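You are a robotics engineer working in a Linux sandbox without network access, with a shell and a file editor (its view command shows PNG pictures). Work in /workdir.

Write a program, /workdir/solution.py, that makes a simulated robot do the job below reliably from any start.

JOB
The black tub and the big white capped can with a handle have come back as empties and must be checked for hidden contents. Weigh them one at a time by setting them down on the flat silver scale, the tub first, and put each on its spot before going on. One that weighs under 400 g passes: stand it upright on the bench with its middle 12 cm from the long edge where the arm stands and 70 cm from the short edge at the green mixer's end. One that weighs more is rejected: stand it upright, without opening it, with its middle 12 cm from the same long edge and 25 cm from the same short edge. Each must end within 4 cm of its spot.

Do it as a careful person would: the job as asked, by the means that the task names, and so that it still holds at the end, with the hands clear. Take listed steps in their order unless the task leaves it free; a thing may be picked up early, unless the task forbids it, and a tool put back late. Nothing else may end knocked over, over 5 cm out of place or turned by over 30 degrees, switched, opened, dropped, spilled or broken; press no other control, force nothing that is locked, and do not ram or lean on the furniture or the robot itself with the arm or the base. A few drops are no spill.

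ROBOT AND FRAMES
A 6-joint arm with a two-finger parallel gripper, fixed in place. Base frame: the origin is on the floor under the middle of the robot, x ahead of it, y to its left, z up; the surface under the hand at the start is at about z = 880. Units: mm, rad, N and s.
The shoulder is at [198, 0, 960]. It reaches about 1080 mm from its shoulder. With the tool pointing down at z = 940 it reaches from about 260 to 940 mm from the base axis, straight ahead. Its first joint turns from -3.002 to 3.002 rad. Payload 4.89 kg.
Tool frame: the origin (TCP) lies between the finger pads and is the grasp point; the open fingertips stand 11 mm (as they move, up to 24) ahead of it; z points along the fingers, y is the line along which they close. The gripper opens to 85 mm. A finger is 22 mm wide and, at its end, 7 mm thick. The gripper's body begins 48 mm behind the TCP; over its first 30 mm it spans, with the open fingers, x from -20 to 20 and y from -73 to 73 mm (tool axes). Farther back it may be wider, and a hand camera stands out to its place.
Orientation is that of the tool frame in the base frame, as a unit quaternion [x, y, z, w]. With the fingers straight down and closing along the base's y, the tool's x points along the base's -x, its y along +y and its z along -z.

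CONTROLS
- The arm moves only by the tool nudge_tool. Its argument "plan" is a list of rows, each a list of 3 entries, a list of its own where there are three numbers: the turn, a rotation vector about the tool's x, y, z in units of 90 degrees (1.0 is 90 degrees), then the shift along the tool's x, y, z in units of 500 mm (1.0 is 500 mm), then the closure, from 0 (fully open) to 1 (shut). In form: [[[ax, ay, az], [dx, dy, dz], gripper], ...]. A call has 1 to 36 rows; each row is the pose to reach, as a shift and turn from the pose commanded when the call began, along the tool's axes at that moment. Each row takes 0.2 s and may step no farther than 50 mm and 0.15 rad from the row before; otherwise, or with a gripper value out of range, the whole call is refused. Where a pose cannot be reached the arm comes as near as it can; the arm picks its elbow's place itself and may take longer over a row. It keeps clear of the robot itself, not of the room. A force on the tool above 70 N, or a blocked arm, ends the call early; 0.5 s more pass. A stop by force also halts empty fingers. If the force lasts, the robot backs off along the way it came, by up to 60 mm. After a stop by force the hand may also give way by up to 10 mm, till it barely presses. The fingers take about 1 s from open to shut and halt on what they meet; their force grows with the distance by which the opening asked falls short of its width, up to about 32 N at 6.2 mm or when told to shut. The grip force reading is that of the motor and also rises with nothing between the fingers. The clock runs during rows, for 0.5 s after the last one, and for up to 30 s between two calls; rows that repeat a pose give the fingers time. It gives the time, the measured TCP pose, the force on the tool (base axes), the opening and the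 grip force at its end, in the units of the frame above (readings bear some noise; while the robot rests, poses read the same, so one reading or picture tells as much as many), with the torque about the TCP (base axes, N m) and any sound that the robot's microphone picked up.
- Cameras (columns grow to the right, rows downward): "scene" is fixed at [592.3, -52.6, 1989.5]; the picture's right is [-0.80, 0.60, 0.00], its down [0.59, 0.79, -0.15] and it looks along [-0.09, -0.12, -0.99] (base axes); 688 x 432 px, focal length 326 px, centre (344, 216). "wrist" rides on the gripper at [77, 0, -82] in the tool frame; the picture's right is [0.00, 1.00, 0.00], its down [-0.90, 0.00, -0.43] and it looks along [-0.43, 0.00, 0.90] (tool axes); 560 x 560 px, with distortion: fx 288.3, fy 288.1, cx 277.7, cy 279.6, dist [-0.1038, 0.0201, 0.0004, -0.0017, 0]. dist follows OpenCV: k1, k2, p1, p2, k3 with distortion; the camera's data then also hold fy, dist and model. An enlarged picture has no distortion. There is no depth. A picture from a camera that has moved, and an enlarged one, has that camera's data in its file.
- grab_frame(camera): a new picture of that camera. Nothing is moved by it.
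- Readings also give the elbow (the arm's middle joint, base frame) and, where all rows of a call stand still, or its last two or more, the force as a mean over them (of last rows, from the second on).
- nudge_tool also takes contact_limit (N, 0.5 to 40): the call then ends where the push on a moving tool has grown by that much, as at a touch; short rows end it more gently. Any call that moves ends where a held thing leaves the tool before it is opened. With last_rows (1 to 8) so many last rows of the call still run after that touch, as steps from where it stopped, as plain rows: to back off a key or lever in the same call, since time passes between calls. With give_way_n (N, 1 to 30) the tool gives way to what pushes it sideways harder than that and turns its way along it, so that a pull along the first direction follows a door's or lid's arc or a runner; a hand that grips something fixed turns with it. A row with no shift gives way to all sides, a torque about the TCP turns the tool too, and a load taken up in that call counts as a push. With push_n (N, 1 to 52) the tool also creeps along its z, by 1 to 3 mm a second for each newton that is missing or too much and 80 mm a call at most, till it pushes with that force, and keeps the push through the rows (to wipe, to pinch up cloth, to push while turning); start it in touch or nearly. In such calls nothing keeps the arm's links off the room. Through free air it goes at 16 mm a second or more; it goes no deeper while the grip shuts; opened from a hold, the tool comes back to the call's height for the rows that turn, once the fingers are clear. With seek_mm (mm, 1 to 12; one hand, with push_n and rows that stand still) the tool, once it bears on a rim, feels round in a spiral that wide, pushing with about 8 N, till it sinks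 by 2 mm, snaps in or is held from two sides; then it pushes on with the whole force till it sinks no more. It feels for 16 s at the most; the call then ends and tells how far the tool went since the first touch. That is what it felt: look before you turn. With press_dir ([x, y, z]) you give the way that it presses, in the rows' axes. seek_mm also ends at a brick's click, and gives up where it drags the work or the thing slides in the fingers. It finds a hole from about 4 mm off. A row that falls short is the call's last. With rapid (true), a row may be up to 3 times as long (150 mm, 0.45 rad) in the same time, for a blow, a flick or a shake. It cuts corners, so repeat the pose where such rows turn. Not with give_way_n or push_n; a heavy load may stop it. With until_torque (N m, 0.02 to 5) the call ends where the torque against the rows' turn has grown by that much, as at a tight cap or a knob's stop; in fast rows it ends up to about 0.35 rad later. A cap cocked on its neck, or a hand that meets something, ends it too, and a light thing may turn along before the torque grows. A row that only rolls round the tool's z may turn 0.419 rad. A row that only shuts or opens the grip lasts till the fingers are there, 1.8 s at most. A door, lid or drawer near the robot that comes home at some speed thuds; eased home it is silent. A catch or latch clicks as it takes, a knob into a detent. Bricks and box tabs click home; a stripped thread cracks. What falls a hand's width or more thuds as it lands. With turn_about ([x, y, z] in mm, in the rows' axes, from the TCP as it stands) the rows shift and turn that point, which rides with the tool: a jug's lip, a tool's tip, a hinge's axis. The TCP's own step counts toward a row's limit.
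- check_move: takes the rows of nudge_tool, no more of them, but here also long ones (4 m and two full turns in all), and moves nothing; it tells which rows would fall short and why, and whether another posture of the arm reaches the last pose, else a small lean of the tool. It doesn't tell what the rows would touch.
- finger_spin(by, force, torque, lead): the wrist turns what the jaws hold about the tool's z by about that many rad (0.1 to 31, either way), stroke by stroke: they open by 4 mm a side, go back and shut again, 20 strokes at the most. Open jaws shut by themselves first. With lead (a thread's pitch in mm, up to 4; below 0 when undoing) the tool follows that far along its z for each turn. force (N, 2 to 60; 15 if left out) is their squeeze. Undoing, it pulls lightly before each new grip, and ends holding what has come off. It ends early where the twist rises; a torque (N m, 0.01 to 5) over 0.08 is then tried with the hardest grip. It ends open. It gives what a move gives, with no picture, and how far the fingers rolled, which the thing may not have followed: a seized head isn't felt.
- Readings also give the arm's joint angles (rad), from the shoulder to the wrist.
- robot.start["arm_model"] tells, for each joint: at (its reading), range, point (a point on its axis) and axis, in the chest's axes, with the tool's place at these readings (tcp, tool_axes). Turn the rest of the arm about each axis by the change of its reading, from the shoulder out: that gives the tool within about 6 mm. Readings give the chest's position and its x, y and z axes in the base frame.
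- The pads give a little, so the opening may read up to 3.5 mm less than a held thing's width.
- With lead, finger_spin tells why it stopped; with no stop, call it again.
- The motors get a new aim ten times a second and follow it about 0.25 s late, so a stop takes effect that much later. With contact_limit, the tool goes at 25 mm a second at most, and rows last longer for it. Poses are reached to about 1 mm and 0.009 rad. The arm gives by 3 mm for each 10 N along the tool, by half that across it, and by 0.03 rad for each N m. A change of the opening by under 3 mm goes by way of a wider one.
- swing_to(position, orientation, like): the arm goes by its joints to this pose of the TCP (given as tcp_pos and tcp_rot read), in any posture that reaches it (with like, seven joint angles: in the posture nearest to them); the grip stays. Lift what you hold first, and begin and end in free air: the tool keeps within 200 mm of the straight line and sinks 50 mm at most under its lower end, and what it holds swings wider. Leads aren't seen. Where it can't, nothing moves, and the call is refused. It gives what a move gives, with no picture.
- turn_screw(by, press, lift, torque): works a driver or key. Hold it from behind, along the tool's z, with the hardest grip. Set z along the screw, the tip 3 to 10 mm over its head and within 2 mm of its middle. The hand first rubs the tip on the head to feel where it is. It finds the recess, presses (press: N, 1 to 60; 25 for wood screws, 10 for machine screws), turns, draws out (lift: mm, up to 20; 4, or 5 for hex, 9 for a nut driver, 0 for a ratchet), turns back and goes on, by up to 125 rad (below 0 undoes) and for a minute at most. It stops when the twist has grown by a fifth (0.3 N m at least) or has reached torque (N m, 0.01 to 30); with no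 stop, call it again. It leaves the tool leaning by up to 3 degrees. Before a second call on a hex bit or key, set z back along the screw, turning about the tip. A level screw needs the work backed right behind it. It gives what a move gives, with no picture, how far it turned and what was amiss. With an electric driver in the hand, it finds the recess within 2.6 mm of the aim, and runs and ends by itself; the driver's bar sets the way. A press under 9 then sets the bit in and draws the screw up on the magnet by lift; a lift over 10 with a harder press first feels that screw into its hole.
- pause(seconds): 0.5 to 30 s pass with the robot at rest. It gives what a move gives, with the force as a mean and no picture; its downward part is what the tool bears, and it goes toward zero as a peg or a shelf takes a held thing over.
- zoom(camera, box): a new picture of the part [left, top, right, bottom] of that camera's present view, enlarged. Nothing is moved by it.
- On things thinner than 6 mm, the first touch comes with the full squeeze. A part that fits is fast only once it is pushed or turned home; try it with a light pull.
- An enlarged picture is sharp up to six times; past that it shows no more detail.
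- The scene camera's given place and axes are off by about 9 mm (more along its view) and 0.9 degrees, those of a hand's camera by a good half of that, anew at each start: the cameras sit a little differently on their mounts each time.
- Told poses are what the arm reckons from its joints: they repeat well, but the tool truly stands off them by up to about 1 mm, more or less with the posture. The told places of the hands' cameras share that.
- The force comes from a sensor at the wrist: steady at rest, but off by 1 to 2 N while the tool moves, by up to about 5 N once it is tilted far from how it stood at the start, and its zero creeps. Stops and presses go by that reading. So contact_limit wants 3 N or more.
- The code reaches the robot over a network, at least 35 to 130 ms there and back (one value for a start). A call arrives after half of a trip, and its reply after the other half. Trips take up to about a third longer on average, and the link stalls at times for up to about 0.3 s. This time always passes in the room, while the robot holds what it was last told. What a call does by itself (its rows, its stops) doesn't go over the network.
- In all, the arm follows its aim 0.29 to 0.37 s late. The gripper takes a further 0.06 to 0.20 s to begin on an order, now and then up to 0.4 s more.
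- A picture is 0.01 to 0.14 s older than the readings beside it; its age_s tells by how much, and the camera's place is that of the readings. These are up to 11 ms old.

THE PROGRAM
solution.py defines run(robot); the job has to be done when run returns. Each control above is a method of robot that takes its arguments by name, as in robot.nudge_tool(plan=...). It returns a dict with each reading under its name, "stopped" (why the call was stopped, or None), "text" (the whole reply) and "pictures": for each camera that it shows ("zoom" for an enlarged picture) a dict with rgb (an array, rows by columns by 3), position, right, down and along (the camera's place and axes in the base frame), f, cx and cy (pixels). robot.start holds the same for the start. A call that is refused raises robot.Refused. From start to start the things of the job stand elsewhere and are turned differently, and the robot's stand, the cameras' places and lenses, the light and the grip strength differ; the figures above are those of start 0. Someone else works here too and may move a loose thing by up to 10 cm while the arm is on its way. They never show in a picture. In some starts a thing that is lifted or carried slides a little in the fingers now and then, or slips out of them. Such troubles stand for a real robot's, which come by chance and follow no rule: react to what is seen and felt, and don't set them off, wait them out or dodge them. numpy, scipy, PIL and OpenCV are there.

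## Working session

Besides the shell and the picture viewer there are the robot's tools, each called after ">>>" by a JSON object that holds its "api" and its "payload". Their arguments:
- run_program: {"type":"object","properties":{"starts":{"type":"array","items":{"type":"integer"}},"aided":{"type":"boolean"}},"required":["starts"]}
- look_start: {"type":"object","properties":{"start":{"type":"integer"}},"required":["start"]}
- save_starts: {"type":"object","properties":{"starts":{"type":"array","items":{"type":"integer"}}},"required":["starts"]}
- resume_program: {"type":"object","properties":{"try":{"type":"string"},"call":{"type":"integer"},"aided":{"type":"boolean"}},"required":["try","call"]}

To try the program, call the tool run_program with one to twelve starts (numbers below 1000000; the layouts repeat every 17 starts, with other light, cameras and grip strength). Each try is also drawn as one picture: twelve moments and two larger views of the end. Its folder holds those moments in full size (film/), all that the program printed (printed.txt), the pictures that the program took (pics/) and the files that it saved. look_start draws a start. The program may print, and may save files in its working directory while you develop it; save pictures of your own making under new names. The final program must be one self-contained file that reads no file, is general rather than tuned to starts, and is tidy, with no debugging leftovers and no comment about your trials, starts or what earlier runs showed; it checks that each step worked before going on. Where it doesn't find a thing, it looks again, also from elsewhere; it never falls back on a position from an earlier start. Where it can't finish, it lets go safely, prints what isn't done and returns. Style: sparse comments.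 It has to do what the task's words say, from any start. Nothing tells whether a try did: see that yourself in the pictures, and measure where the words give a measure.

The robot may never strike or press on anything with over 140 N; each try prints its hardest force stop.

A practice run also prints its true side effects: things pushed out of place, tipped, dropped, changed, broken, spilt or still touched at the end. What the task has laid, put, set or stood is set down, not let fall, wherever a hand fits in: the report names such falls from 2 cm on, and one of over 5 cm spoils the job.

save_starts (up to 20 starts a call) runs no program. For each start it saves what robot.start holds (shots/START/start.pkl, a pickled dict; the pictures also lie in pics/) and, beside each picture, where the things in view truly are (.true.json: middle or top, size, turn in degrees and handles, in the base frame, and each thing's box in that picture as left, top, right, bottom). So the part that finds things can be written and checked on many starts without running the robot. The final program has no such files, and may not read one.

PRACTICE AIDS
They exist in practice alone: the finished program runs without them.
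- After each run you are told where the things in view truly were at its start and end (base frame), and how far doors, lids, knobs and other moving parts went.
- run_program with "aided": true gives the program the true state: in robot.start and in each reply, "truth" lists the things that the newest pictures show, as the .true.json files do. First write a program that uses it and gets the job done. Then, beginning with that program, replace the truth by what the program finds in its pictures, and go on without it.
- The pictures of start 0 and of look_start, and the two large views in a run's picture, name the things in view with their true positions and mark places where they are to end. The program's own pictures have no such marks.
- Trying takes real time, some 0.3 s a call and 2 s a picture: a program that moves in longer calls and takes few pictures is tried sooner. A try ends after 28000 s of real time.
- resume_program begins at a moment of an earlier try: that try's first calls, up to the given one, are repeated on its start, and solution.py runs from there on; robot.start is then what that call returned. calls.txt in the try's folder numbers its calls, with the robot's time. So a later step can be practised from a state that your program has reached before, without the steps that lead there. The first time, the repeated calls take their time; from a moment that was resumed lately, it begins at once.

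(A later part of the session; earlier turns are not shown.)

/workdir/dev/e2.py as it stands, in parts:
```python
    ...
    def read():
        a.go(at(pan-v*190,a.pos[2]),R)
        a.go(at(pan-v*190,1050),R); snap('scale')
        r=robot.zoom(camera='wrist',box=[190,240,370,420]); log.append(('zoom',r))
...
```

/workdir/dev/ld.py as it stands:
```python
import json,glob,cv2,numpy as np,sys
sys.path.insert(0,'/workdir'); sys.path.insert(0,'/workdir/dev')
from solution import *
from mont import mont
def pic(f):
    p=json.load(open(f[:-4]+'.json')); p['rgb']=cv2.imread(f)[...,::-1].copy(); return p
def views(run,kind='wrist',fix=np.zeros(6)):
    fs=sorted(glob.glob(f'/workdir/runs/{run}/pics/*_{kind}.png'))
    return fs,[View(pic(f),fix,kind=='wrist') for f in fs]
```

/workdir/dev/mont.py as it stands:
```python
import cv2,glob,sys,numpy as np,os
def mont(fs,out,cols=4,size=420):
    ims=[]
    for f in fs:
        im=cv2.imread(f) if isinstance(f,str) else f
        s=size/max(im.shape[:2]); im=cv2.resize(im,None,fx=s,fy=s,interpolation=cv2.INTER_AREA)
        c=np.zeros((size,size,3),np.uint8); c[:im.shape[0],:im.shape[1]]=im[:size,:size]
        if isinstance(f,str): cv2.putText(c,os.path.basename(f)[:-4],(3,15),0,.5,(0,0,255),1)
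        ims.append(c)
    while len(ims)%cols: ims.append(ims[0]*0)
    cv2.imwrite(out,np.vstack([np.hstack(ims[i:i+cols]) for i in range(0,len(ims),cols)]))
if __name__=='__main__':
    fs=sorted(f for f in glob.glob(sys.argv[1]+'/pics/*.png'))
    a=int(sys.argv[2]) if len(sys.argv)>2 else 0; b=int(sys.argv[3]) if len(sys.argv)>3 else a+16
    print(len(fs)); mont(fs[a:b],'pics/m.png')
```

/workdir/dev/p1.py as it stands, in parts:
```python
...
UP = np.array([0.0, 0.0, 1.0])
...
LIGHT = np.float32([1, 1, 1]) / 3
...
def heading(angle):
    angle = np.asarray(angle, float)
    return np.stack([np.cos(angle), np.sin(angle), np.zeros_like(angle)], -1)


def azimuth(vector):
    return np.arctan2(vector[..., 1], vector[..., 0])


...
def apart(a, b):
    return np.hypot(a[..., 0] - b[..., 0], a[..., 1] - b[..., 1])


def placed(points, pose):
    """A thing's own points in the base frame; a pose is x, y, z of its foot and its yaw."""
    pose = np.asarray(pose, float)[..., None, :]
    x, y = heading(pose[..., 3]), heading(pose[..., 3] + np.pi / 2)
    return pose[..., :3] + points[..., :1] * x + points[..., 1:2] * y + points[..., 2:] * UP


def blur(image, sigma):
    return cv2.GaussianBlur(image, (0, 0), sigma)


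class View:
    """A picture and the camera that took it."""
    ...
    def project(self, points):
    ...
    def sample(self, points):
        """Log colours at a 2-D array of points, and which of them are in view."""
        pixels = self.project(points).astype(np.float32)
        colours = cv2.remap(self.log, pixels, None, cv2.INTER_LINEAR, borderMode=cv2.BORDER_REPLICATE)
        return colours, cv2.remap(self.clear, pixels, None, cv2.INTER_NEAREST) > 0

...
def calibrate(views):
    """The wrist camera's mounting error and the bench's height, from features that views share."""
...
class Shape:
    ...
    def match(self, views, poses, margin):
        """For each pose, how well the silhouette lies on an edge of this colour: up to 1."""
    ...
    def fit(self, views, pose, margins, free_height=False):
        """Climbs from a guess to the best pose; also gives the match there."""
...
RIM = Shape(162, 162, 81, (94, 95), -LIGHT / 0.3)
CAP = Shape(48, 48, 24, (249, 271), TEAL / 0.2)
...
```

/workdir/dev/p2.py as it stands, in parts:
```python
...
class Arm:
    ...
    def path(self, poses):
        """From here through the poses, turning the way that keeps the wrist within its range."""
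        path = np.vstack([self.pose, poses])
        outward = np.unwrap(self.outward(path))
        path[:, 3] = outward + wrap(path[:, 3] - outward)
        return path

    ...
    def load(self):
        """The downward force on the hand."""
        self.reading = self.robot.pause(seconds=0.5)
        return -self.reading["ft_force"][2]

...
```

View /tmp/m.png

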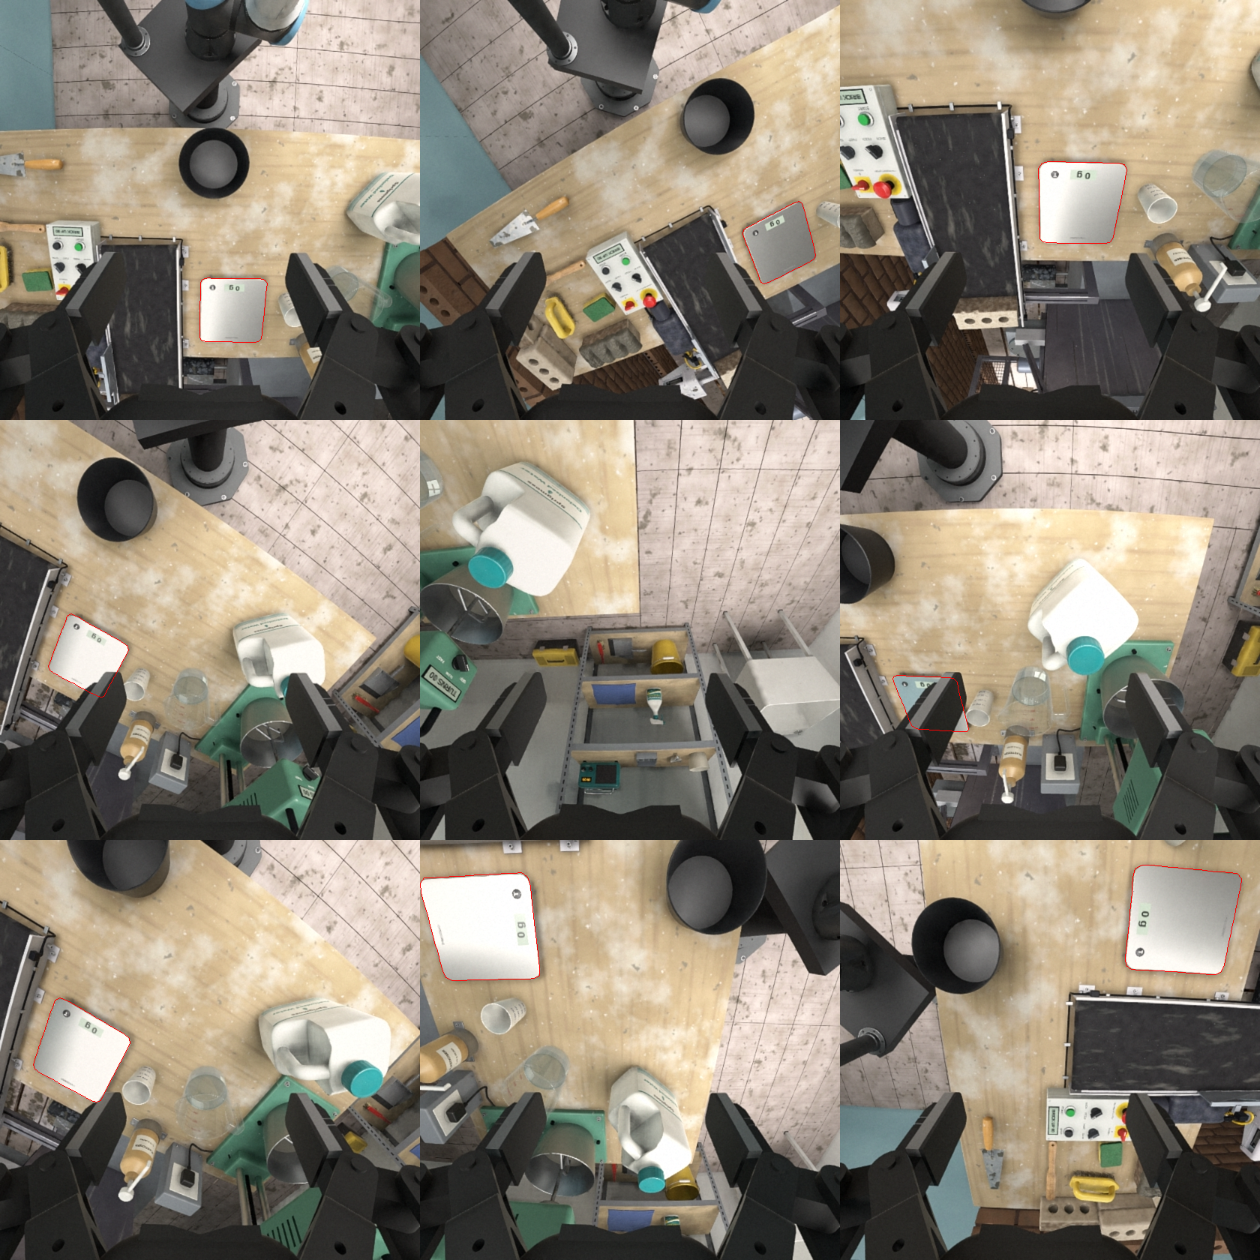

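```bash
cd /workdir && cat > dev/t_sag.py <<'E'
import sys,re; sys.path.insert(0,'dev')
from ld import *
import glob,os
TC=np.array([[0,1,0],[-0.9,0,-0.43],[-0.43,0,0.9]]); TC=Rotation.from_matrix(TC.T)
def held(run):
    calls=[l.split() for l in open(f'runs/{run}/calls.txt')]
    names={int(c[0]):c[3] for c in calls}
    out=[]
    for n,name in names.items():
        if name=='grab_frame' and names.get(n-1)=='pause':
            out.append(('lift',n))
            m=n+1
            while names.get(m)=='nudge_tool': m+=1
            if names.get(m)=='grab_frame' and names.get(m+1)=='nudge_tool' and names.get(m+2) in('pause','nudge_tool'): out.append(('end',m))
    return out
ims=[]
for run in sorted(os.listdir('runs')):
    if run[:3] not in('013','014'): continue
    fs,vs=views(run); me,h=calibrate(vs[1:10])
    notes=open(f'runs/{run}/notes.txt').read()
    print(run,re.findall(r'weight [-\d.]+|touch at [-\d.]+ bears [-\d.]+\n(?! touch)|left the tool',notes))
    for kind,n in held(run):
        v=View(pic(f'runs/{run}/pics/{n:03d}_wrist.png'),me,True)
        R=Rotation.from_matrix(v.told_axes)*TC.inv()
        tcp=v.told_position-R.apply([77,0,-82])
        yaw,lean,roll=(R*Rotation.from_euler('y',np.pi)).as_euler('ZYX')
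        if abs(roll)>0.06:
            b=yaw-np.sign(roll)*np.pi/2; pose=np.r_[tcp-77*heading(b)-74*UP,0]; M=RIM
        else:
            pose=np.r_[tcp-(264-3*lean)*UP,0]; M=CAP
        fits=[M.fit([v],pose-[0,0,d,0],(6,3),free_height=True) for d in (0,10,20,30)]
        p,m=max(fits,key=lambda f:f[1])
        print('  ',kind,n,'tub' if M is RIM else 'can',np.degrees(lean).round(),(p-pose)[:3].round(1),round(m,2),'first',(fits[0][0]-pose)[:3].round(1),round(fits[0][1],2))
E
python3 dev/t_sag.py 2>&1 | cut -c1-250
```

```text
013_start1 ['weight 1.9', 'touch at 1.0 bears -0.7\n', 'weight 2.1', 'touch at 1.6 bears -1.4\n', 'weight 15.8', 'touch at 1.9 bears 0.8\n', 'weight 16.5', 'touch at 0.8 bears 0.1\n']
Traceback (most recent call last):
  File "/workdir/dev/t_sag.py", line 23, in <module>
    v=View(pic(f'runs/{run}/pics/{n:03d}_wrist.png'),me,True)
           ~~~^^^^^^^^^^^^^^^^^^^^^^^^^^^^^^^^^^^^^^
  File "/workdir/dev/ld.py", line 6, in pic
    p=json.load(open(f[:-4]+'.json')); p['rgb']=cv2.imread(f)[...,::-1].copy(); return p
                ~~~~^^^^^^^^^^^^^^^^
FileNotFoundError: [Errno 2] No such file or directory: 'runs/013_start1/pics/059_wrist.json'
```

```bash
cd /workdir && ls runs/013_start1/pics | grep png | tr '\n' ' '; sed -n 45,75p runs/013_start1/calls.txt | tr '\n' ';'; echo; ls runs/014_start4/pics | grep png | tr '\n' ' '; grep -n grab runs/014_start4/calls.txt | cut -d: -f1 | tr '\n' ' '
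```

```text
000_scene.png 000_wrist.png 003_wrist.png 007_wrist.png 010_wrist.png 014_wrist.png 017_wrist.png 021_wrist.png 024_wrist.png 028_wrist.png 033_wrist.png 037_wrist.png 038_zoom.png 040_wrist.png 041_zoom.png 044_wrist.png 054_wrist.png 058_wrist.png 061_wrist.png 069_wrist.png 074_wrist.png 084_wrist.png 087_wrist.png 091_wrist.png 092_zoom.png 093_wrist.png 094_zoom.png 097_wrist.png 101_wrist.png 105_wrist.png 108_wrist.png 116_wrist.png 119_wrist.png 129_wrist.png 132_wrist.png 137_wrist.png 140_wrist.png 144_wrist.png 147_wrist.png 150_wrist.png 154_wrist.png 157_wrist.png 160_wrist.png 163_wrist.png 167_wrist.png 168_zoom.png 169_wrist.png 170_zoom.png 173_wrist.png 177_wrist.png 181_wrist.png 183_wrist.png 191_wrist.png 195_wrist.png 208_wrist.png 212_wrist.png 215_wrist.png 216_zoom.png 217_wrist.png 218_zoom.png 221_wrist.png 224_wrist.png 228_wrist.png 231_wrist.png 238_wrist.png 242_wrist.png 255_wrist.png 258_wrist.png 262_wrist.png 265_wrist.png 268_wrist.png 271_wrist.png 45 56.0 s nudge_tool;46 56.1 s grab_frame;47 56.5 s check_move;48 56.5 s check_move;49 60.4 s nudge_tool;50 60.5 s grab_frame;51 64.1 s nudge_tool;52 64.2 s grab_frame;53 66.9 s nudge_tool;54 67.9 s pause;55 70.2 s nudge_tool;56 71.4 s nudge_tool;57 73.7 s nudge_tool;58 74.8 s pause;59 74.8 s grab_frame;60 80.4 s nudge_tool;61 85.9 s nudge_tool;62 85.9 s grab_frame;63 89.7 s nudge_tool;64 90.7 s pause;65 92.7 s nudge_tool;66 93.8 s nudge_tool;67 96.0 s nudge_tool;68 96.1 s check_move;69 100.3 s nudge_tool;70 100.3 s grab_frame;71 100.4 s check_move;72 104.3 s nudge_tool;73 104.3 s grab_frame;74 104.5 s check_move;75 107.0 s nudge_tool;
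000_scene.png 000_wrist.png 003_wrist.png 007_wrist.png 010_wrist.png 014_wrist.png 017_wrist.png 021_wrist.png 024_wrist.png 028_wrist.png 033_wrist.png 037_wrist.png 038_zoom.png 040_wrist.png 041_zoom.png 044_wrist.png 048_wrist.png 052_wrist.png 055_wrist.png 063_wrist.png 064_wrist.png 074_wrist.png 078_wrist.png 082_wrist.png 085_wrist.png 093_wrist.png 097_wrist.png 107_wrist.png 110_wrist.png 114_wrist.png 115_zoom.png 116_wrist.png 117_zoom.png 120_wrist.png 123_wrist.png 128_wrist.png 131_wrist.png 139_wrist.png 142_wrist.png 151_wrist.png 155_wrist.png 159_wrist.png 162_wrist.png 166_wrist.png 169_wrist.png 172_wrist.png 176_wrist.png 179_wrist.png 182_wrist.png 185_wrist.png 189_wrist.png 190_zoom.png 191_wrist.png 192_zoom.png 195_wrist.png 199_wrist.png 203_wrist.png 205_wrist.png 213_wrist.png 217_wrist.png 230_wrist.png 233_wrist.png 236_wrist.png 237_zoom.png 238_wrist.png 239_zoom.png 243_wrist.png 246_wrist.png 250_wrist.png 252_wrist.png 260_wrist.png 264_wrist.png 272_wrist.png 275_wrist.png 280_wrist.png 282_wrist.png 289_wrist.png 291_wrist.png 304_wrist.png 307_wrist.png 311_wrist.png 314_wrist.png 317_wrist.png 320_wrist.png 3 6 9 12 15 18 21 24 28 31 33 37 40 44 46 53 54 62 65 69 71 78 81 89 92 95 97 101 104 108 110 117 119 127 130 134 137 140 143 146 149 152 155 158 161 163 167 170 174 176 183 186 198 201 204 206 210 213 217 219 226 229 237 240 244 246 253 255 267 270 273 276 279 282 
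```

```bash
cd /workdir && python3 - <<'E'
s=open('dev/t_sag.py').read()
s=s.replace("        v=View(pic(f'runs/{run}/pics/{n:03d}_wrist.png'),me,True)","        k=[int(l.split()[0]) for l in open(f'runs/{run}/calls.txt') if 'grab_frame' in l].index(n)+1; n=fs[k][-13:-10]\n        v=View(pic(fs[k]),me,True)")
open('dev/t_sag.py','w').write(s)
E
python3 dev/t_sag.py 2>&1 | cut -c1-330
```

```text
013_start1 ['weight 1.9', 'touch at 1.0 bears -0.7\n', 'weight 2.1', 'touch at 1.6 bears -1.4\n', 'weight 15.8', 'touch at 1.9 bears 0.8\n', 'weight 16.5', 'touch at 0.8 bears 0.1\n']
   lift 069 tub 0.0 [ 10.5   3.  -18.1] 0.51 first [12.  6. -3.] 0.44
   end 074 tub -0.0 [ 11.1   2.7 -16.2] 0.53 first [ 5.4  0.  -6. ] 0.46
   lift 116 tub 0.0 [ 0.3  3.9 -9. ] 0.53 first [ 0.3  3.9 -9. ] 0.53
   end 119 tub 0.0 [  4.8  10.2 -16.1] 0.51 first [  4.8  10.2 -16.2] 0.51
   lift 191 can 0.0 [-0.3 -2.7 -3.4] 0.72 first [-0.3 -2.4 -3. ] 0.72
   end 195 can 0.0 [ 4.8 -2.7 -7.7] 0.74 first [ 4.5 -1.2 -4.8] 0.74
   lift 238 can -12.0 [ 0.6 -3.  -1.6] 0.68 first [ 0.  -1.5 -0.6] 0.67
   end 242 can -12.0 [ 6.3 -1.2 -3.7] 0.81 first [ 6.6 -1.5 -3.9] 0.81
013_start16 ['weight 1.7', 'touch at 1.6 bears -0.5\n', 'weight 1.7', 'touch at 0.9 bears -0.5\n', 'weight 16.0', 'touch at 0.3 bears 0.8\n', 'weight 15.9', 'touch at 0.1 bears 0.5\n']
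   lift 065 tub 0.0 [ -9.3   2.1 -16.3] 0.51 first [ -9.3   2.1 -16.5] 0.51
   end 069 tub 0.0 [-0.9  2.4 -4.5] 0.47 first [-0.9  2.4 -4.5] 0.47
   lift 111 tub 0.0 [-3.3  2.7 -8.1] 0.52 first [-3.3  2.7 -8.1] 0.52
   end 114 tub -0.0 [ -3.6   1.2 -14.9] 0.52 first [  1.5 -10.2 -11.1] 0.41
   lift 184 can -37.0 [0.9 2.7 0.6] 0.46 first [0.9 2.7 0.6] 0.46
   end 189 can -37.0 [-0.3  2.7  0.6] 0.54 first [-0.3  2.7  0.6] 0.54
   lift 235 can -37.0 [0.9 1.2 0. ] 0.54 first [0.9 1.2 0. ] 0.54
   end 240 can -37.0 [-0.6  1.5  0.6] 0.6 first [-0.6  1.5  0.6] 0.6
013_start7 ['weight 2.0', 'touch at 1.3 bears -0.1\n', 'weight 0.9', 'touch at 1.6 bears -0.8\n', 'weight 16.7', 'touch at 0.2 bears 0.5\n', 'weight 16.4', 'touch at 2.7 bears 1.1\n']
   lift 063 tub 0.0 [ 10.5   3.6 -22.9] 0.5 first [  1.2   0.3 -11.7] 0.44
   end 067 tub 0.0 [ 10.8   3.3 -22.9] 0.54 first [  3.3   1.2 -10.2] 0.48
   lift 116 tub 0.0 [  7.8   2.7 -20.9] 0.52 first [  7.5   4.2 -20.1] 0.5
   end 119 tub 0.0 [ 11.4   1.5 -24.2] 0.51 first [ 9.9  2.7 -8.1] 0.39
   lift 190 can 0.0 [ 3.3 -1.5 -2.5] 0.73 first [ 3.  -0.9 -2.4] 0.73
   end 194 can -0.0 [ 3.3 -1.2 -2.2] 0.72 first [ 2.7 -1.2 -1.8] 0.72
   lift 240 can 0.0 [ 2.7 -0.9 -2.4] 0.72 first [ 2.7 -0.9 -2.4] 0.72
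   end 245 can -0.0 [ 3.9 -0.9 -5. ] 0.75 first [ 4.5 -0.9 -6. ] 0.75
014_start0 ['weight 1.5', 'touch at 2.3 bears -1.1\n', 'weight 2.0', 'touch at 1.5 bears -0.6\n', 'weight 16.3', 'touch at 0.2 bears -2.0\n', 'weight 14.6', 'touch at 0.4 bears 1.9\n']
   lift 125 tub 0.0 [ -9.   -4.5 -20.6] 0.52 first [ -9.   -4.5 -21. ] 0.52
   end 129 tub -0.0 [ -2.1  -3.6 -13.9] 0.51 first [ -2.4  -2.1 -17.4] 0.5
   lift 169 tub -0.0 [  2.7   3.6 -16.4] 0.52 first [-3.3  0.  -6.3] 0.35
   end 172 tub 0.0 [ -0.6   3.6 -10.8] 0.49 first [ -0.6   3.6 -10.8] 0.49
   lift 299 can -30.0 [0.3 0.  0. ] 0.74 first [0.3 0.  0. ] 0.74
   end 303 can -30.0 [ 1.2 -0.9  0. ] 0.67 first [ 1.2 -0.9  0. ] 0.67
   lift 347 can -30.0 [ 1.5 -1.5  0. ] 0.67 first [ 1.5 -1.5  0. ] 0.67
   end 350 can -30.0 [ 2.1 -1.5  0. ] 0.74 first [ 2.1 -1.5  0. ] 0.74
014_start12 ['weight 1.9', 'touch at 1.2 bears 0.2\n', 'weight 1.0', 'touch at 2.7 bears 1.1\n', 'weight 16.9', 'touch at 0.2 bears -2.1\n', 'weight 15.6', 'touch at 0.1 bears 0.6\n']
   lift 064 tub -0.0 [  6.9   6.6 -17.8] 0.51 first [  6.9   6.6 -17.7] 0.51
   end 067 tub 0.0 [  8.7   5.4 -20.2] 0.47 first [-2.1  4.2 -3.3] 0.43
   lift 110 tub 0.0 [ -2.1  -0.9 -13.8] 0.43 first [ -2.1  -0.9 -13.8] 0.43
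   end 112 tub -0.0 [ -0.3  -5.1 -26. ] 0.48 first [ 0.9 -3.   2.4] 0.28
   lift 183 can 0.0 [ 4.5 -3.3 -3.3] 0.78 first [ 4.5 -3.3 -3.3] 0.78
   end 187 can 0.0 [ 4.5 -3.3 -2.7] 0.72 first [ 4.5 -3.3 -2.7] 0.72
   lift 233 can 0.0 [ 0.9 -3.9 -2.4] 0.72 first [ 0.9 -3.9 -2.4] 0.72
   end 238 can 0.0 [ 6.  -4.2 -5.4] 0.78 first [ 6.  -4.2 -5.4] 0.78
014_start13 ['weight 1.4', 'touch at 1.5 bears -0.4\n', 'weight 2.0', 'touch at 23.1 bears -0.2\n', 'weight 15.7', 'left the tool', 'weight 15.8', 'touch at 0.1 bears 0.1\n', 'weight 15.8', 'touch at 0.1 bears 0.3\n']
   lift 079 tub 0.0 [ 11.1   3.9 -23.3] 0.54 first [  4.5   0.  -12. ] 0.5
   end 082 tub -0.0 [ 10.2   3.3 -20. ] 0.51 first [  6.9  -3.6 -13.5] 0.48
   lift 124 tub 0.0 [  1.8   3.  -15.3] 0.56 first [  1.8   3.  -15.3] 0.56
   end 127 tub 0.0 [ -8.1   4.2 -18.9] 0.62 first [-3.  -3.9  1.5] 0.28
   lift 197 can -12.0 [ 5.7  2.7 -4.5] 0.76 first [ 5.7  2.7 -4.5] 0.76
   lift 222 can -12.0 [ 6.6 -2.4 -3.8] 0.8 first [ 6.6 -2.4 -3.9] 0.8
   end 226 can -12.0 [0.6 0.  0.8] 0.67 first [ 0.9 -0.3  0.6] 0.67
   lift 267 can -12.0 [-0.3  0.9  1.4] 0.66 first [-0.3  0.9  1.2] 0.65
   end 271 can -12.0 [ 6.6 -0.3 -3.9] 0.79 first [ 6.6 -0.3 -3.9] 0.79
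014_start15 []
014_start2 ['weight 1.5', 'touch at 20.9 bears -0.5\n', 'weight 1.1', 'touch at 18.8 bears 0.7\n', 'weight 1.7', 'touch at 16.5 bears -1.2\n']
   lift 064 tub 0.0 [  4.5   0.  -12.5] 0.55 first [  6.    1.5 -21.3] 0.42
   end 069 tub 0.0 [ -4.8   0.6 -32.7] 0.51 first [-3.6 -5.7 -3. ] 0.4
   lift 098 tub 0.0 [  2.4   0.  -17.6] 0.54 first [-4.8 -6.3 -5.7] 0.35
   end 100 tub -0.0 [  2.1   0.6 -16.1] 0.53 first [-4.8 -1.5  4.5] 0.36
   lift 196 tub -0.0 [ -4.2   4.5 -12.6] 0.64 first [ -4.2   4.5 -12.6] 0.64
   end 198 tub 0.0 [ -4.5   6.6 -14.2] 0.66 first [ -5.4   7.5 -12. ] 0.61
014_start3 ['weight 1.7', 'touch at 2.8 bears -0.4\n', 'weight 1.7', 'touch at 2.6 bears 0.2\n', 'weight 15.9', 'touch at 0.2 bears 0.5\n', 'weight 16.2', 'touch at 0.1 bears 0.9\n']
   lift 065 tub 0.0 [ -3.   -0.9 -17. ] 0.55 first [-13.2  -1.2 -24.9] 0.51
   end 069 tub -0.0 [ -3.   -0.3 -14.8] 0.51 first [-0.9  2.1  0.9] 0.37
   lift 118 tub 0.0 [ -3.    1.2 -14. ] 0.52 first [-2.1  4.8 -2.1] 0.37
   end 121 tub 0.0 [ -7.5  -5.7 -20.9] 0.48 first [-5.1  2.7 -7.8] 0.46
   lift 191 can -12.0 [ 2.1 -0.6 -0.6] 0.75 first [ 2.1 -0.6 -0.6] 0.75
   end 195 can -12.0 [1.2 0.9 0.3] 0.7 first [1.2 0.9 0.3] 0.7
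   lift 236 can -12.0 [ 1.5 -1.8 -1.2] 0.69 first [ 1.5 -1.8 -1.2] 0.69
   end 241 can -12.0 [ 4.5 -2.4 -3.4] 0.79 first [ 3.6 -1.8 -3. ] 0.79
014_start4 ['weight 0.3', 'touch at 34.7 bears -0.5\n', 'weight 2.0', 'touch at 2.3 bears -0.1\n', 'weight 2.1', 'touch at 1.3 bears 0.6\n', 'weight 16.2', 'touch at 0.6 bears -0.4\n', 'weight 16.3', 'touch at 28.9 bears 0.7\n', 'weight 16.4', 'touch at 0.3 bears 1.0\n']
   lift 063 tub 0.0 [  2.7  -3.  -29.7] 0.59 first [  2.7  -3.  -29.7] 0.59
   end 064 tub 0.0 [  4.8  -3.3 -31.1] 0.59 first [  3.6   0.3 -16.5] 0.42
   lift 093 tub -0.0 [  9.    9.  -24.6] 0.54 first [  9.    9.  -24.6] 0.54
   end 097 tub 0.0 [  7.5   5.4 -22.7] 0.52 first [  7.5   5.4 -22.5] 0.52
   lift 139 tub -0.0 [ -6.6  -8.1 -17.2] 0.58 first [ -2.4  -1.8 -10.5] 0.5
   end 142 tub 0.0 [ -3.   -1.5 -10.6] 0.5 first [ -6.   -6.6 -23.1] 0.47
   lift 213 can -22.0 [ 1.8 -1.8 -0.9] 0.76 first [ 1.8 -1.8 -0.9] 0.76
   end 217 can -22.0 [ 1.8 -1.2 -1. ] 0.81 first [ 3.3 -1.2 -1.5] 0.81
   lift 260 can -22.0 [ 2.7 -1.5 -0.4] 0.78 first [ 1.5 -0.9  0. ] 0.78
   end 264 can -22.0 [ -2.1  -3.3 -25.4] 0.79 first [-6.3  1.5  1.2] 0.4
   lift 289 can 0.0 [ 3.6  1.5 -1. ] 0.76 first [ 3.   1.5 -1.2] 0.75
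   end 291 can 0.0 [ 5.1  1.5 -2.7] 0.76 first [ 5.1  1.5 -2.7] 0.76
014_start5 ['weight 1.8', 'touch at 21.3 bears -0.8\n', 'weight 1.6', 'touch at 20.5 bears -0.4\n', 'weight 1.3', 'touch at 5.5 bears -0.1\n']
   lift 078 tub -0.0 [  0.6   3.9 -10.9] 0.51 first [-0.3  0.  -3. ] 0.47
   end 082 tub -0.0 [ -0.3  -4.5 -20.1] 0.46 first [-5.4 -3.6 -6.3] 0.44
   lift 149 tub -0.0 [ -0.9   9.  -11.4] 0.49 first [ -0.9   9.  -11.4] 0.49
   end 152 tub -0.0 [  0.6   9.  -12.3] 0.5 first [  0.6   9.  -12.3] 0.5
   lift 179 tub -0.0 [-7.2 -6.9 -7.2] 0.57 first [-7.2 -6.9 -7.2] 0.57
   end 181 tub 0.0 [-7.8 -6.3 -6.6] 0.6 first [-7.8 -6.3 -6.6] 0.6
```

```bash
cd /workdir && python3 - <<'E'
import sys; sys.path.insert(0,'dev')
from ld import *
TC=np.array([[0,1,0],[-0.9,0,-0.43],[-0.43,0,0.9]]); TC=Rotation.from_matrix(TC.T)
L=[('014_start2','064'),('014_start2','069'),('014_start4','063'),('014_start4','093'),('014_start13','124'),('014_start13','127'),('014_start5','078'),('014_start5','082'),('013_start7','119'),('013_start16','069'),('014_start4','260'),('014_start4','264')]
ims=[]
for run,n in L:
    fs,vs=views(run); me,h=calibrate(vs[1:10])
    v=View(pic(f'runs/{run}/pics/{n}_wrist.png'),me,True)
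    R=Rotation.from_matrix(v.told_axes)*TC.inv()
    tcp=v.told_position-R.apply([77,0,-82])
    yaw,lean,roll=(R*Rotation.from_euler('y',np.pi)).as_euler('ZYX')
    if abs(roll)>0.06:
        b=yaw-np.sign(roll)*np.pi/2; pose=np.r_[tcp-77*heading(b)-74*UP,0]; M=RIM
    else:
        pose=np.r_[tcp-(264-3*lean)*UP,0]; M=CAP
    im=v.rgb[...,::-1].copy()
    im=np.uint8(255*(im/255)**0.6)
    for d,c in((0,(0,0,255)),(25,(255,0,0))):
        px=v.project(placed(M.top,pose-[0,0,d,0]))
        for p in px:
            if p[0]>-1e3: cv2.circle(im,tuple(np.int32(p)),2,c,-1)
    cv2.putText(im,run+' '+n,(5,20),0,0.7,(0,255,0),2)
    ims.append(cv2.resize(im,(400,400)))
cv2.imwrite('/tmp/m.png',np.vstack([np.hstack(ims[k:k+4]) for k in (0,4,8)]))
E
```

```text
(no output)
```

View /tmp/m.png

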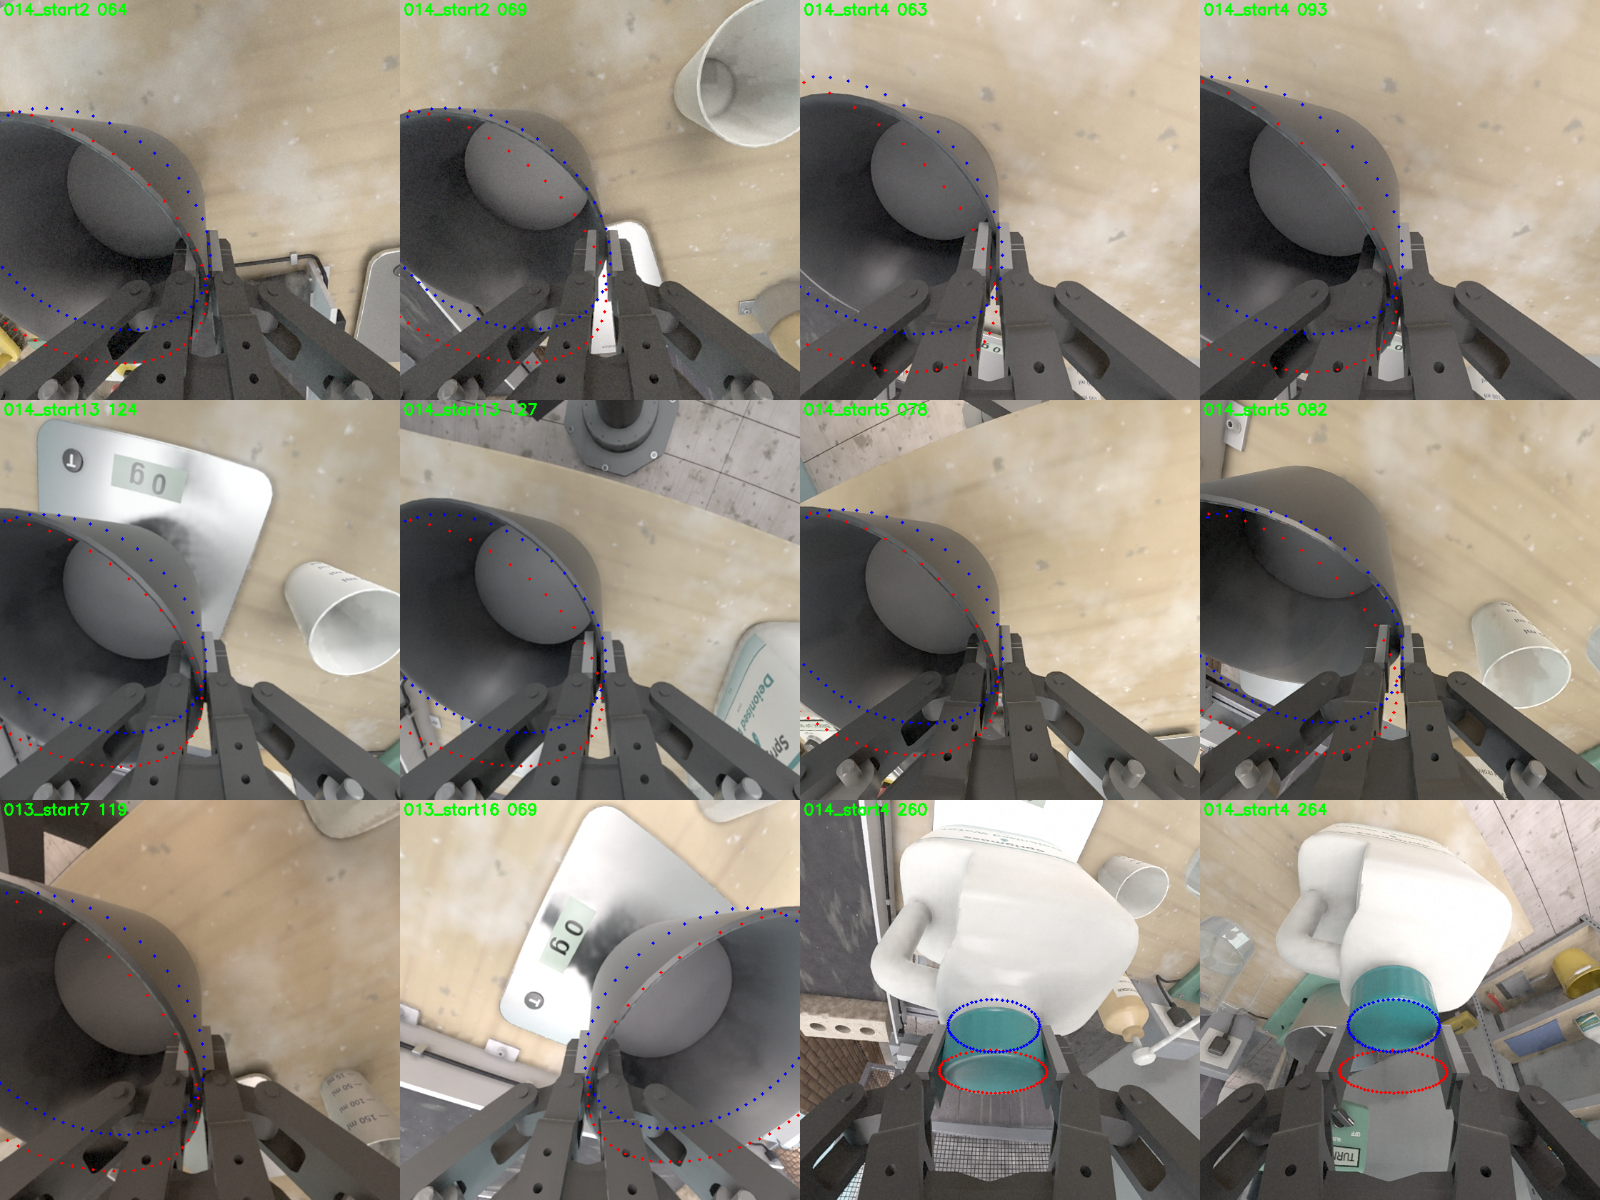

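```bash
cd /workdir && cat > dev/t_sag2.py <<'E'
import sys,re,os,pickle; sys.path.insert(0,'dev')
from ld import *
TC=np.array([[0,1,0],[-0.9,0,-0.43],[-0.43,0,0.9]]); TC=Rotation.from_matrix(TC.T)
def held(run):
    calls=[l.split() for l in open(f'runs/{run}/calls.txt')]
    names={int(c[0]):c[3] for c in calls}
    out=[]
    for n,name in names.items():
        if name=='grab_frame' and names.get(n-1)=='pause':
            out.append(('lift',n))
            m=n+1
            while names.get(m)=='nudge_tool': m+=1
            if names.get(m)=='grab_frame' and names.get(m+1)=='nudge_tool' and names.get(m+2) in('pause','nudge_tool'): out.append(('end',m))
    return out
D=[]
for run in sorted(os.listdir('runs')):
    if run[:3] not in('013','014'): continue
    fs,vs=views(run); me,h=calibrate(vs[1:10])
    for kind,n in held(run):
        k=[int(l.split()[0]) for l in open(f'runs/{run}/calls.txt') if 'grab_frame' in l].index(n)+1; n=fs[k][-13:-10]
        v=View(pic(fs[k]),me,True)
        R=Rotation.from_matrix(v.told_axes)*TC.inv()
        tcp=v.told_position-R.apply([77,0,-82])
        yaw,lean,roll=(R*Rotation.from_euler('y',np.pi)).as_euler('ZYX')
        if abs(roll)>0.06:
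            b=yaw-np.sign(roll)*np.pi/2; pose=np.r_[tcp-77*heading(b)-74*UP,0]; M='tub'
        else:
            pose=np.r_[tcp-(264-3*lean)*UP,0]; M='can'
        D.append((run,kind,n,M,fs[k],me,pose,np.r_[tcp,yaw,lean,roll]))
pickle.dump(D,open('dev/held.pkl','wb'))
E
python3 dev/t_sag2.py; cat > dev/t_sag3.py <<'E'
import sys,pickle; sys.path.insert(0,'dev')
from ld import *
D=pickle.load(open('dev/held.pkl','rb'))
ims=[]
for run,kind,n,M,f,me,pose,hand in D:
    if M!='tub': continue
    v=View(pic(f),me,True)
    b=azimuth(hand[:3]-pose[:3]); s=-np.sign(hand[5])
    ang=b+s*np.radians(np.arange(10,80,0.5))
    drops=np.arange(-15,50,0.5)
    pts=pose[:3]+80*heading(ang)[None]+(95-drops)[:,None,None]*UP
    c,seen=v.sample(pts); L=c@LIGHT
    im=np.uint8(np.clip(128+250*(L-np.median(L)),0,255))*seen
    im=cv2.cvtColor(np.uint8(im),cv2.COLOR_GRAY2BGR); im[30,:8]=(0,0,255)
    im=cv2.resize(im,None,fx=1.3,fy=1.3)
    cv2.putText(im,run[9:]+' '+n,(2,12),0,0.45,(0,255,0),1); ims.append(im)
while len(ims)%8: ims.append(0*ims[0])
cv2.imwrite('/tmp/m.png',np.vstack([np.hstack(ims[k:k+8]) for k in range(0,len(ims),8)]))
E
python3 dev/t_sag3.py
```

```text
(no output)
```

View /tmp/m.png

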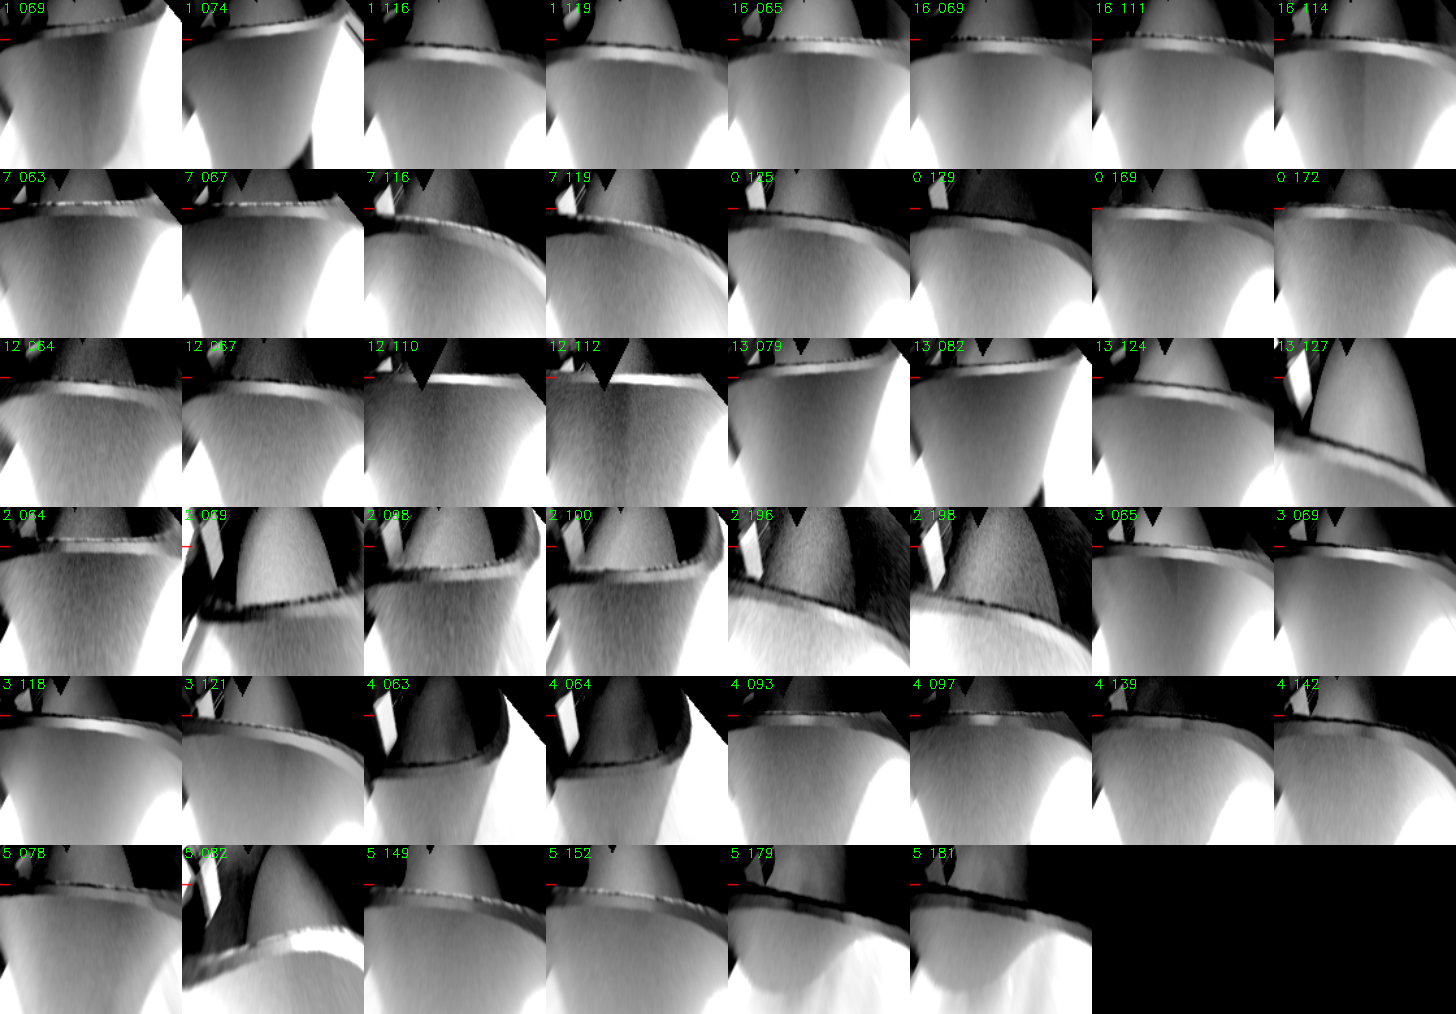

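```bash
cd /workdir && cat > dev/t_sag4.py <<'E'
import sys,pickle; sys.path.insert(0,'dev')
from ld import *
D=pickle.load(open('dev/held.pkl','rb'))
out={'tub':[],'can':[]}
for run,kind,n,M,f,me,pose,hand in D:
    v=View(pic(f),me,True)
    drops=np.arange(-8,40,0.5)
    if M=='tub':
        arc=azimuth(hand[:3]-pose[:3])-np.sign(hand[5])*np.radians(np.arange(22,46,0.5))
        c,seen=v.sample(pose[:3]+80*heading(arc)+(95-drops)[:,None,None]*UP)
        L=c@LIGHT
        e=blur(np.abs(blur(L,1.5)-blur(L,4)),3)
        d=np.median(drops[e.argmax(axis=0)])
    else:
        d=drops[CAP.match([v],pose-drops[:,None]*[0,0,1,0],5).argmax()]
    out[M].append(f'{run[9:]}/{n}:{d:.0f}')
for k in out: print(k,' '.join(out[k]))
E
python3 dev/t_sag4.py
python3 - <<'E'
import sys; sys.path.insert(0,'/workdir/dev'); sys.path.insert(0,'/workdir')
from ld import *
ims=[]
for run,pose in(('014_start0',[746.6,12.9,880,4.83]),('014_start4',[538.9,13.6,880,3.52])):
    fs,vs=views(run); me,h=calibrate(vs[1:10]); pose=np.array(pose)
    for v in vs[1:10]:
        c=v.project(pose[:3]+240*UP)
        if not(45<c[0]<515 and 45<c[1]<515 and v.clear[int(c[1]),int(c[0])]): continue
        sl=np.degrees(np.arctan2(apart(v.position,pose),v.position[2]-1120))
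        if sl<35: continue
        x,y=np.int32(c)-45; im=cv2.resize(v.rgb[y:y+90,x:x+90,::-1],None,fx=5,fy=5,interpolation=cv2.INTER_CUBIC)
        for r,z,col in((24,271,(0,0,255)),(24,249,(0,0,255)),(24,235,(255,0,0)),(35,225,(0,160,0))):
            p=v.project(pose[:3]+r*heading(np.linspace(0,6.28,30))+z*UP)
            for q in p: cv2.circle(im,tuple(np.int32((q-[x,y]+0.5)*5)),1,col,-1)
        cv2.putText(im,'%d'%sl,(2,15),0,0.6,(0,0,0),2); ims.append(im)
while len(ims)%3: ims.append(0*ims[0])
cv2.imwrite('/tmp/m.png',np.vstack([np.hstack(ims[k:k+3]) for k in range(0,len(ims),3)]))
E
```

```text
tub 1/069:-8 1/074:-4 1/116:4 1/119:4 16/065:0 16/069:-0 16/111:2 16/114:-1 7/063:-2 7/067:-2 7/116:5 7/119:6 0/125:2 0/129:3 0/169:2 0/172:2 12/064:-2 12/067:2 12/110:0 12/112:0 13/079:-3 13/082:-2 13/124:4 13/127:26 2/064:-3 2/069:12 2/098:8 2/100:9 2/196:18 2/198:21 3/065:-2 3/069:1 3/118:2 3/121:3 4/063:18 4/064:18 4/093:1 4/097:0 4/139:0 4/142:2 5/078:-0 5/082:9 5/149:3 5/152:3 5/179:4 5/181:4
can 1/191:-1 1/195:2 1/238:-1 1/242:-0 16/184:-0 16/189:-0 16/235:0 16/240:-0 7/190:1 7/194:2 7/240:2 7/245:2 0/299:0 0/303:0 0/347:0 0/350:-0 12/183:-2 12/187:-2 12/233:-2 12/238:-2 13/197:0 13/222:-0 13/226:-2 13/267:-2 13/271:-0 3/191:-1 3/195:-1 3/236:0 3/241:0 4/213:-0 4/217:0 4/260:-1 4/264:26 4/289:-3 4/291:-3
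```

View /tmp/m.png

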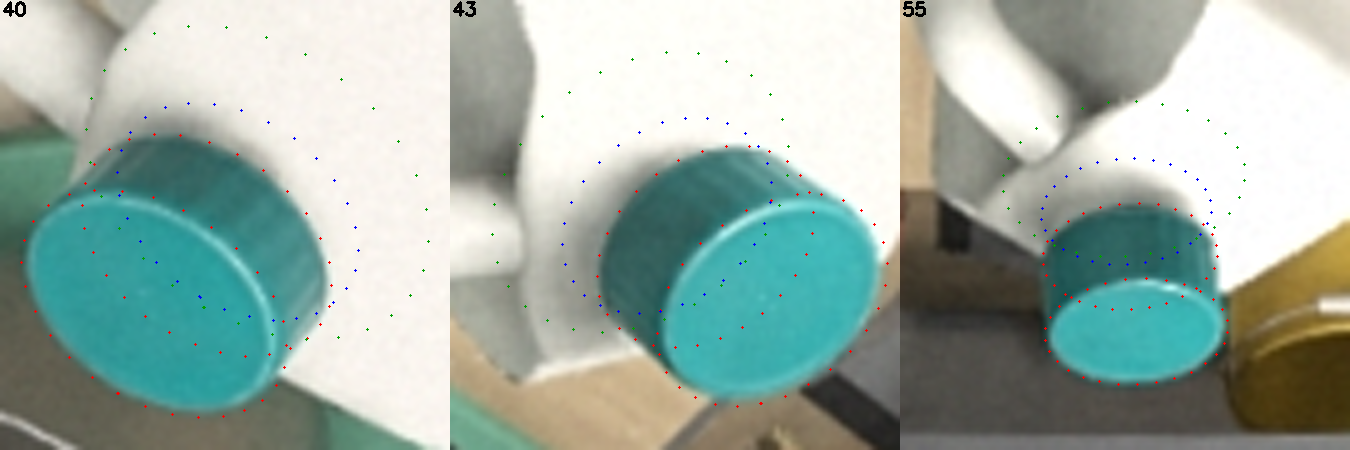

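```bash
cd /workdir && cat > dev/t_sag4.py <<'E'
import sys,pickle; sys.path.insert(0,'dev')
from ld import *
D=pickle.load(open('dev/held.pkl','rb'))
V=[(run,n,View(pic(f),me,True),pose,hand) for run,kind,n,M,f,me,pose,hand in D if M=='tub']
for lo,hi,sl in((18,50,(-0.3,0.5)),(20,45,(-0.3,0.5)),(15,45,(-0.4,0.5))):
  out=[]
  for run,n,v,pose,hand in V:
    drops=np.arange(-12,42,0.5); ang=np.arange(lo,hi,0.5)
    ring=pose[:3]+80*heading(azimuth(hand[:3]-pose[:3])-np.sign(hand[5])*np.radians(ang))
    S=[]
    for slope in np.arange(*sl,0.05):
        c,seen=v.sample(ring+(95-drops[:,None]-slope*(ang-25))[...,None]*UP)
        S.append(np.abs(np.median(np.gradient(c@LIGHT,axis=0),axis=1)))
    S=ndimage.gaussian_filter1d(np.array(S),4,axis=1)
    d=drops[S.max(axis=0).argmax()]
    out.append(f'{run[9:]}/{n}:{d:.0f}')
  print(' '.join(out))
E
python3 dev/t_sag4.py
```

```text
1/069:-4 1/074:-3 1/116:2 1/119:2 16/065:0 16/069:0 16/111:-1 16/114:-1 7/063:-2 7/067:-2 7/116:4 7/119:4 0/125:2 0/129:2 0/169:1 0/172:-1 12/064:0 12/067:1 12/110:0 12/112:0 13/079:-3 13/082:-3 13/124:2 13/127:23 2/064:-2 2/069:24 2/098:9 2/100:10 2/196:16 2/198:20 3/065:-1 3/069:-0 3/118:0 3/121:2 4/063:20 4/064:20 4/093:-0 4/097:-1 4/139:-0 4/142:1 5/078:-2 5/082:26 5/149:2 5/152:2 5/179:2 5/181:2
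1/069:-4 1/074:-4 1/116:2 1/119:2 16/065:0 16/069:0 16/111:-1 16/114:-1 7/063:-2 7/067:-2 7/116:4 7/119:4 0/125:2 0/129:2 0/169:2 0/172:-1 12/064:1 12/067:1 12/110:0 12/112:0 13/079:-3 13/082:-4 13/124:2 13/127:23 2/064:-3 2/069:30 2/098:9 2/100:10 2/196:16 2/198:20 3/065:-1 3/069:-1 3/118:0 3/121:2 4/063:20 4/064:20 4/093:-2 4/097:-0 4/139:-0 4/142:1 5/078:-0 5/082:26 5/149:2 5/152:2 5/179:2 5/181:2
1/069:-4 1/074:-4 1/116:0 1/119:2 16/065:0 16/069:0 16/111:-1 16/114:-1 7/063:-2 7/067:-2 7/116:4 7/119:4 0/125:2 0/129:2 0/169:2 0/172:-1 12/064:0 12/067:1 12/110:0 12/112:1 13/079:-4 13/082:-4 13/124:2 13/127:23 2/064:-3 2/069:29 2/098:9 2/100:10 2/196:16 2/198:20 3/065:-1 3/069:-1 3/118:0 3/121:2 4/063:20 4/064:20 4/093:-0 4/097:-1 4/139:-0 4/142:1 5/078:-0 5/082:34 5/149:2 5/152:2 5/179:2 5/181:2
```

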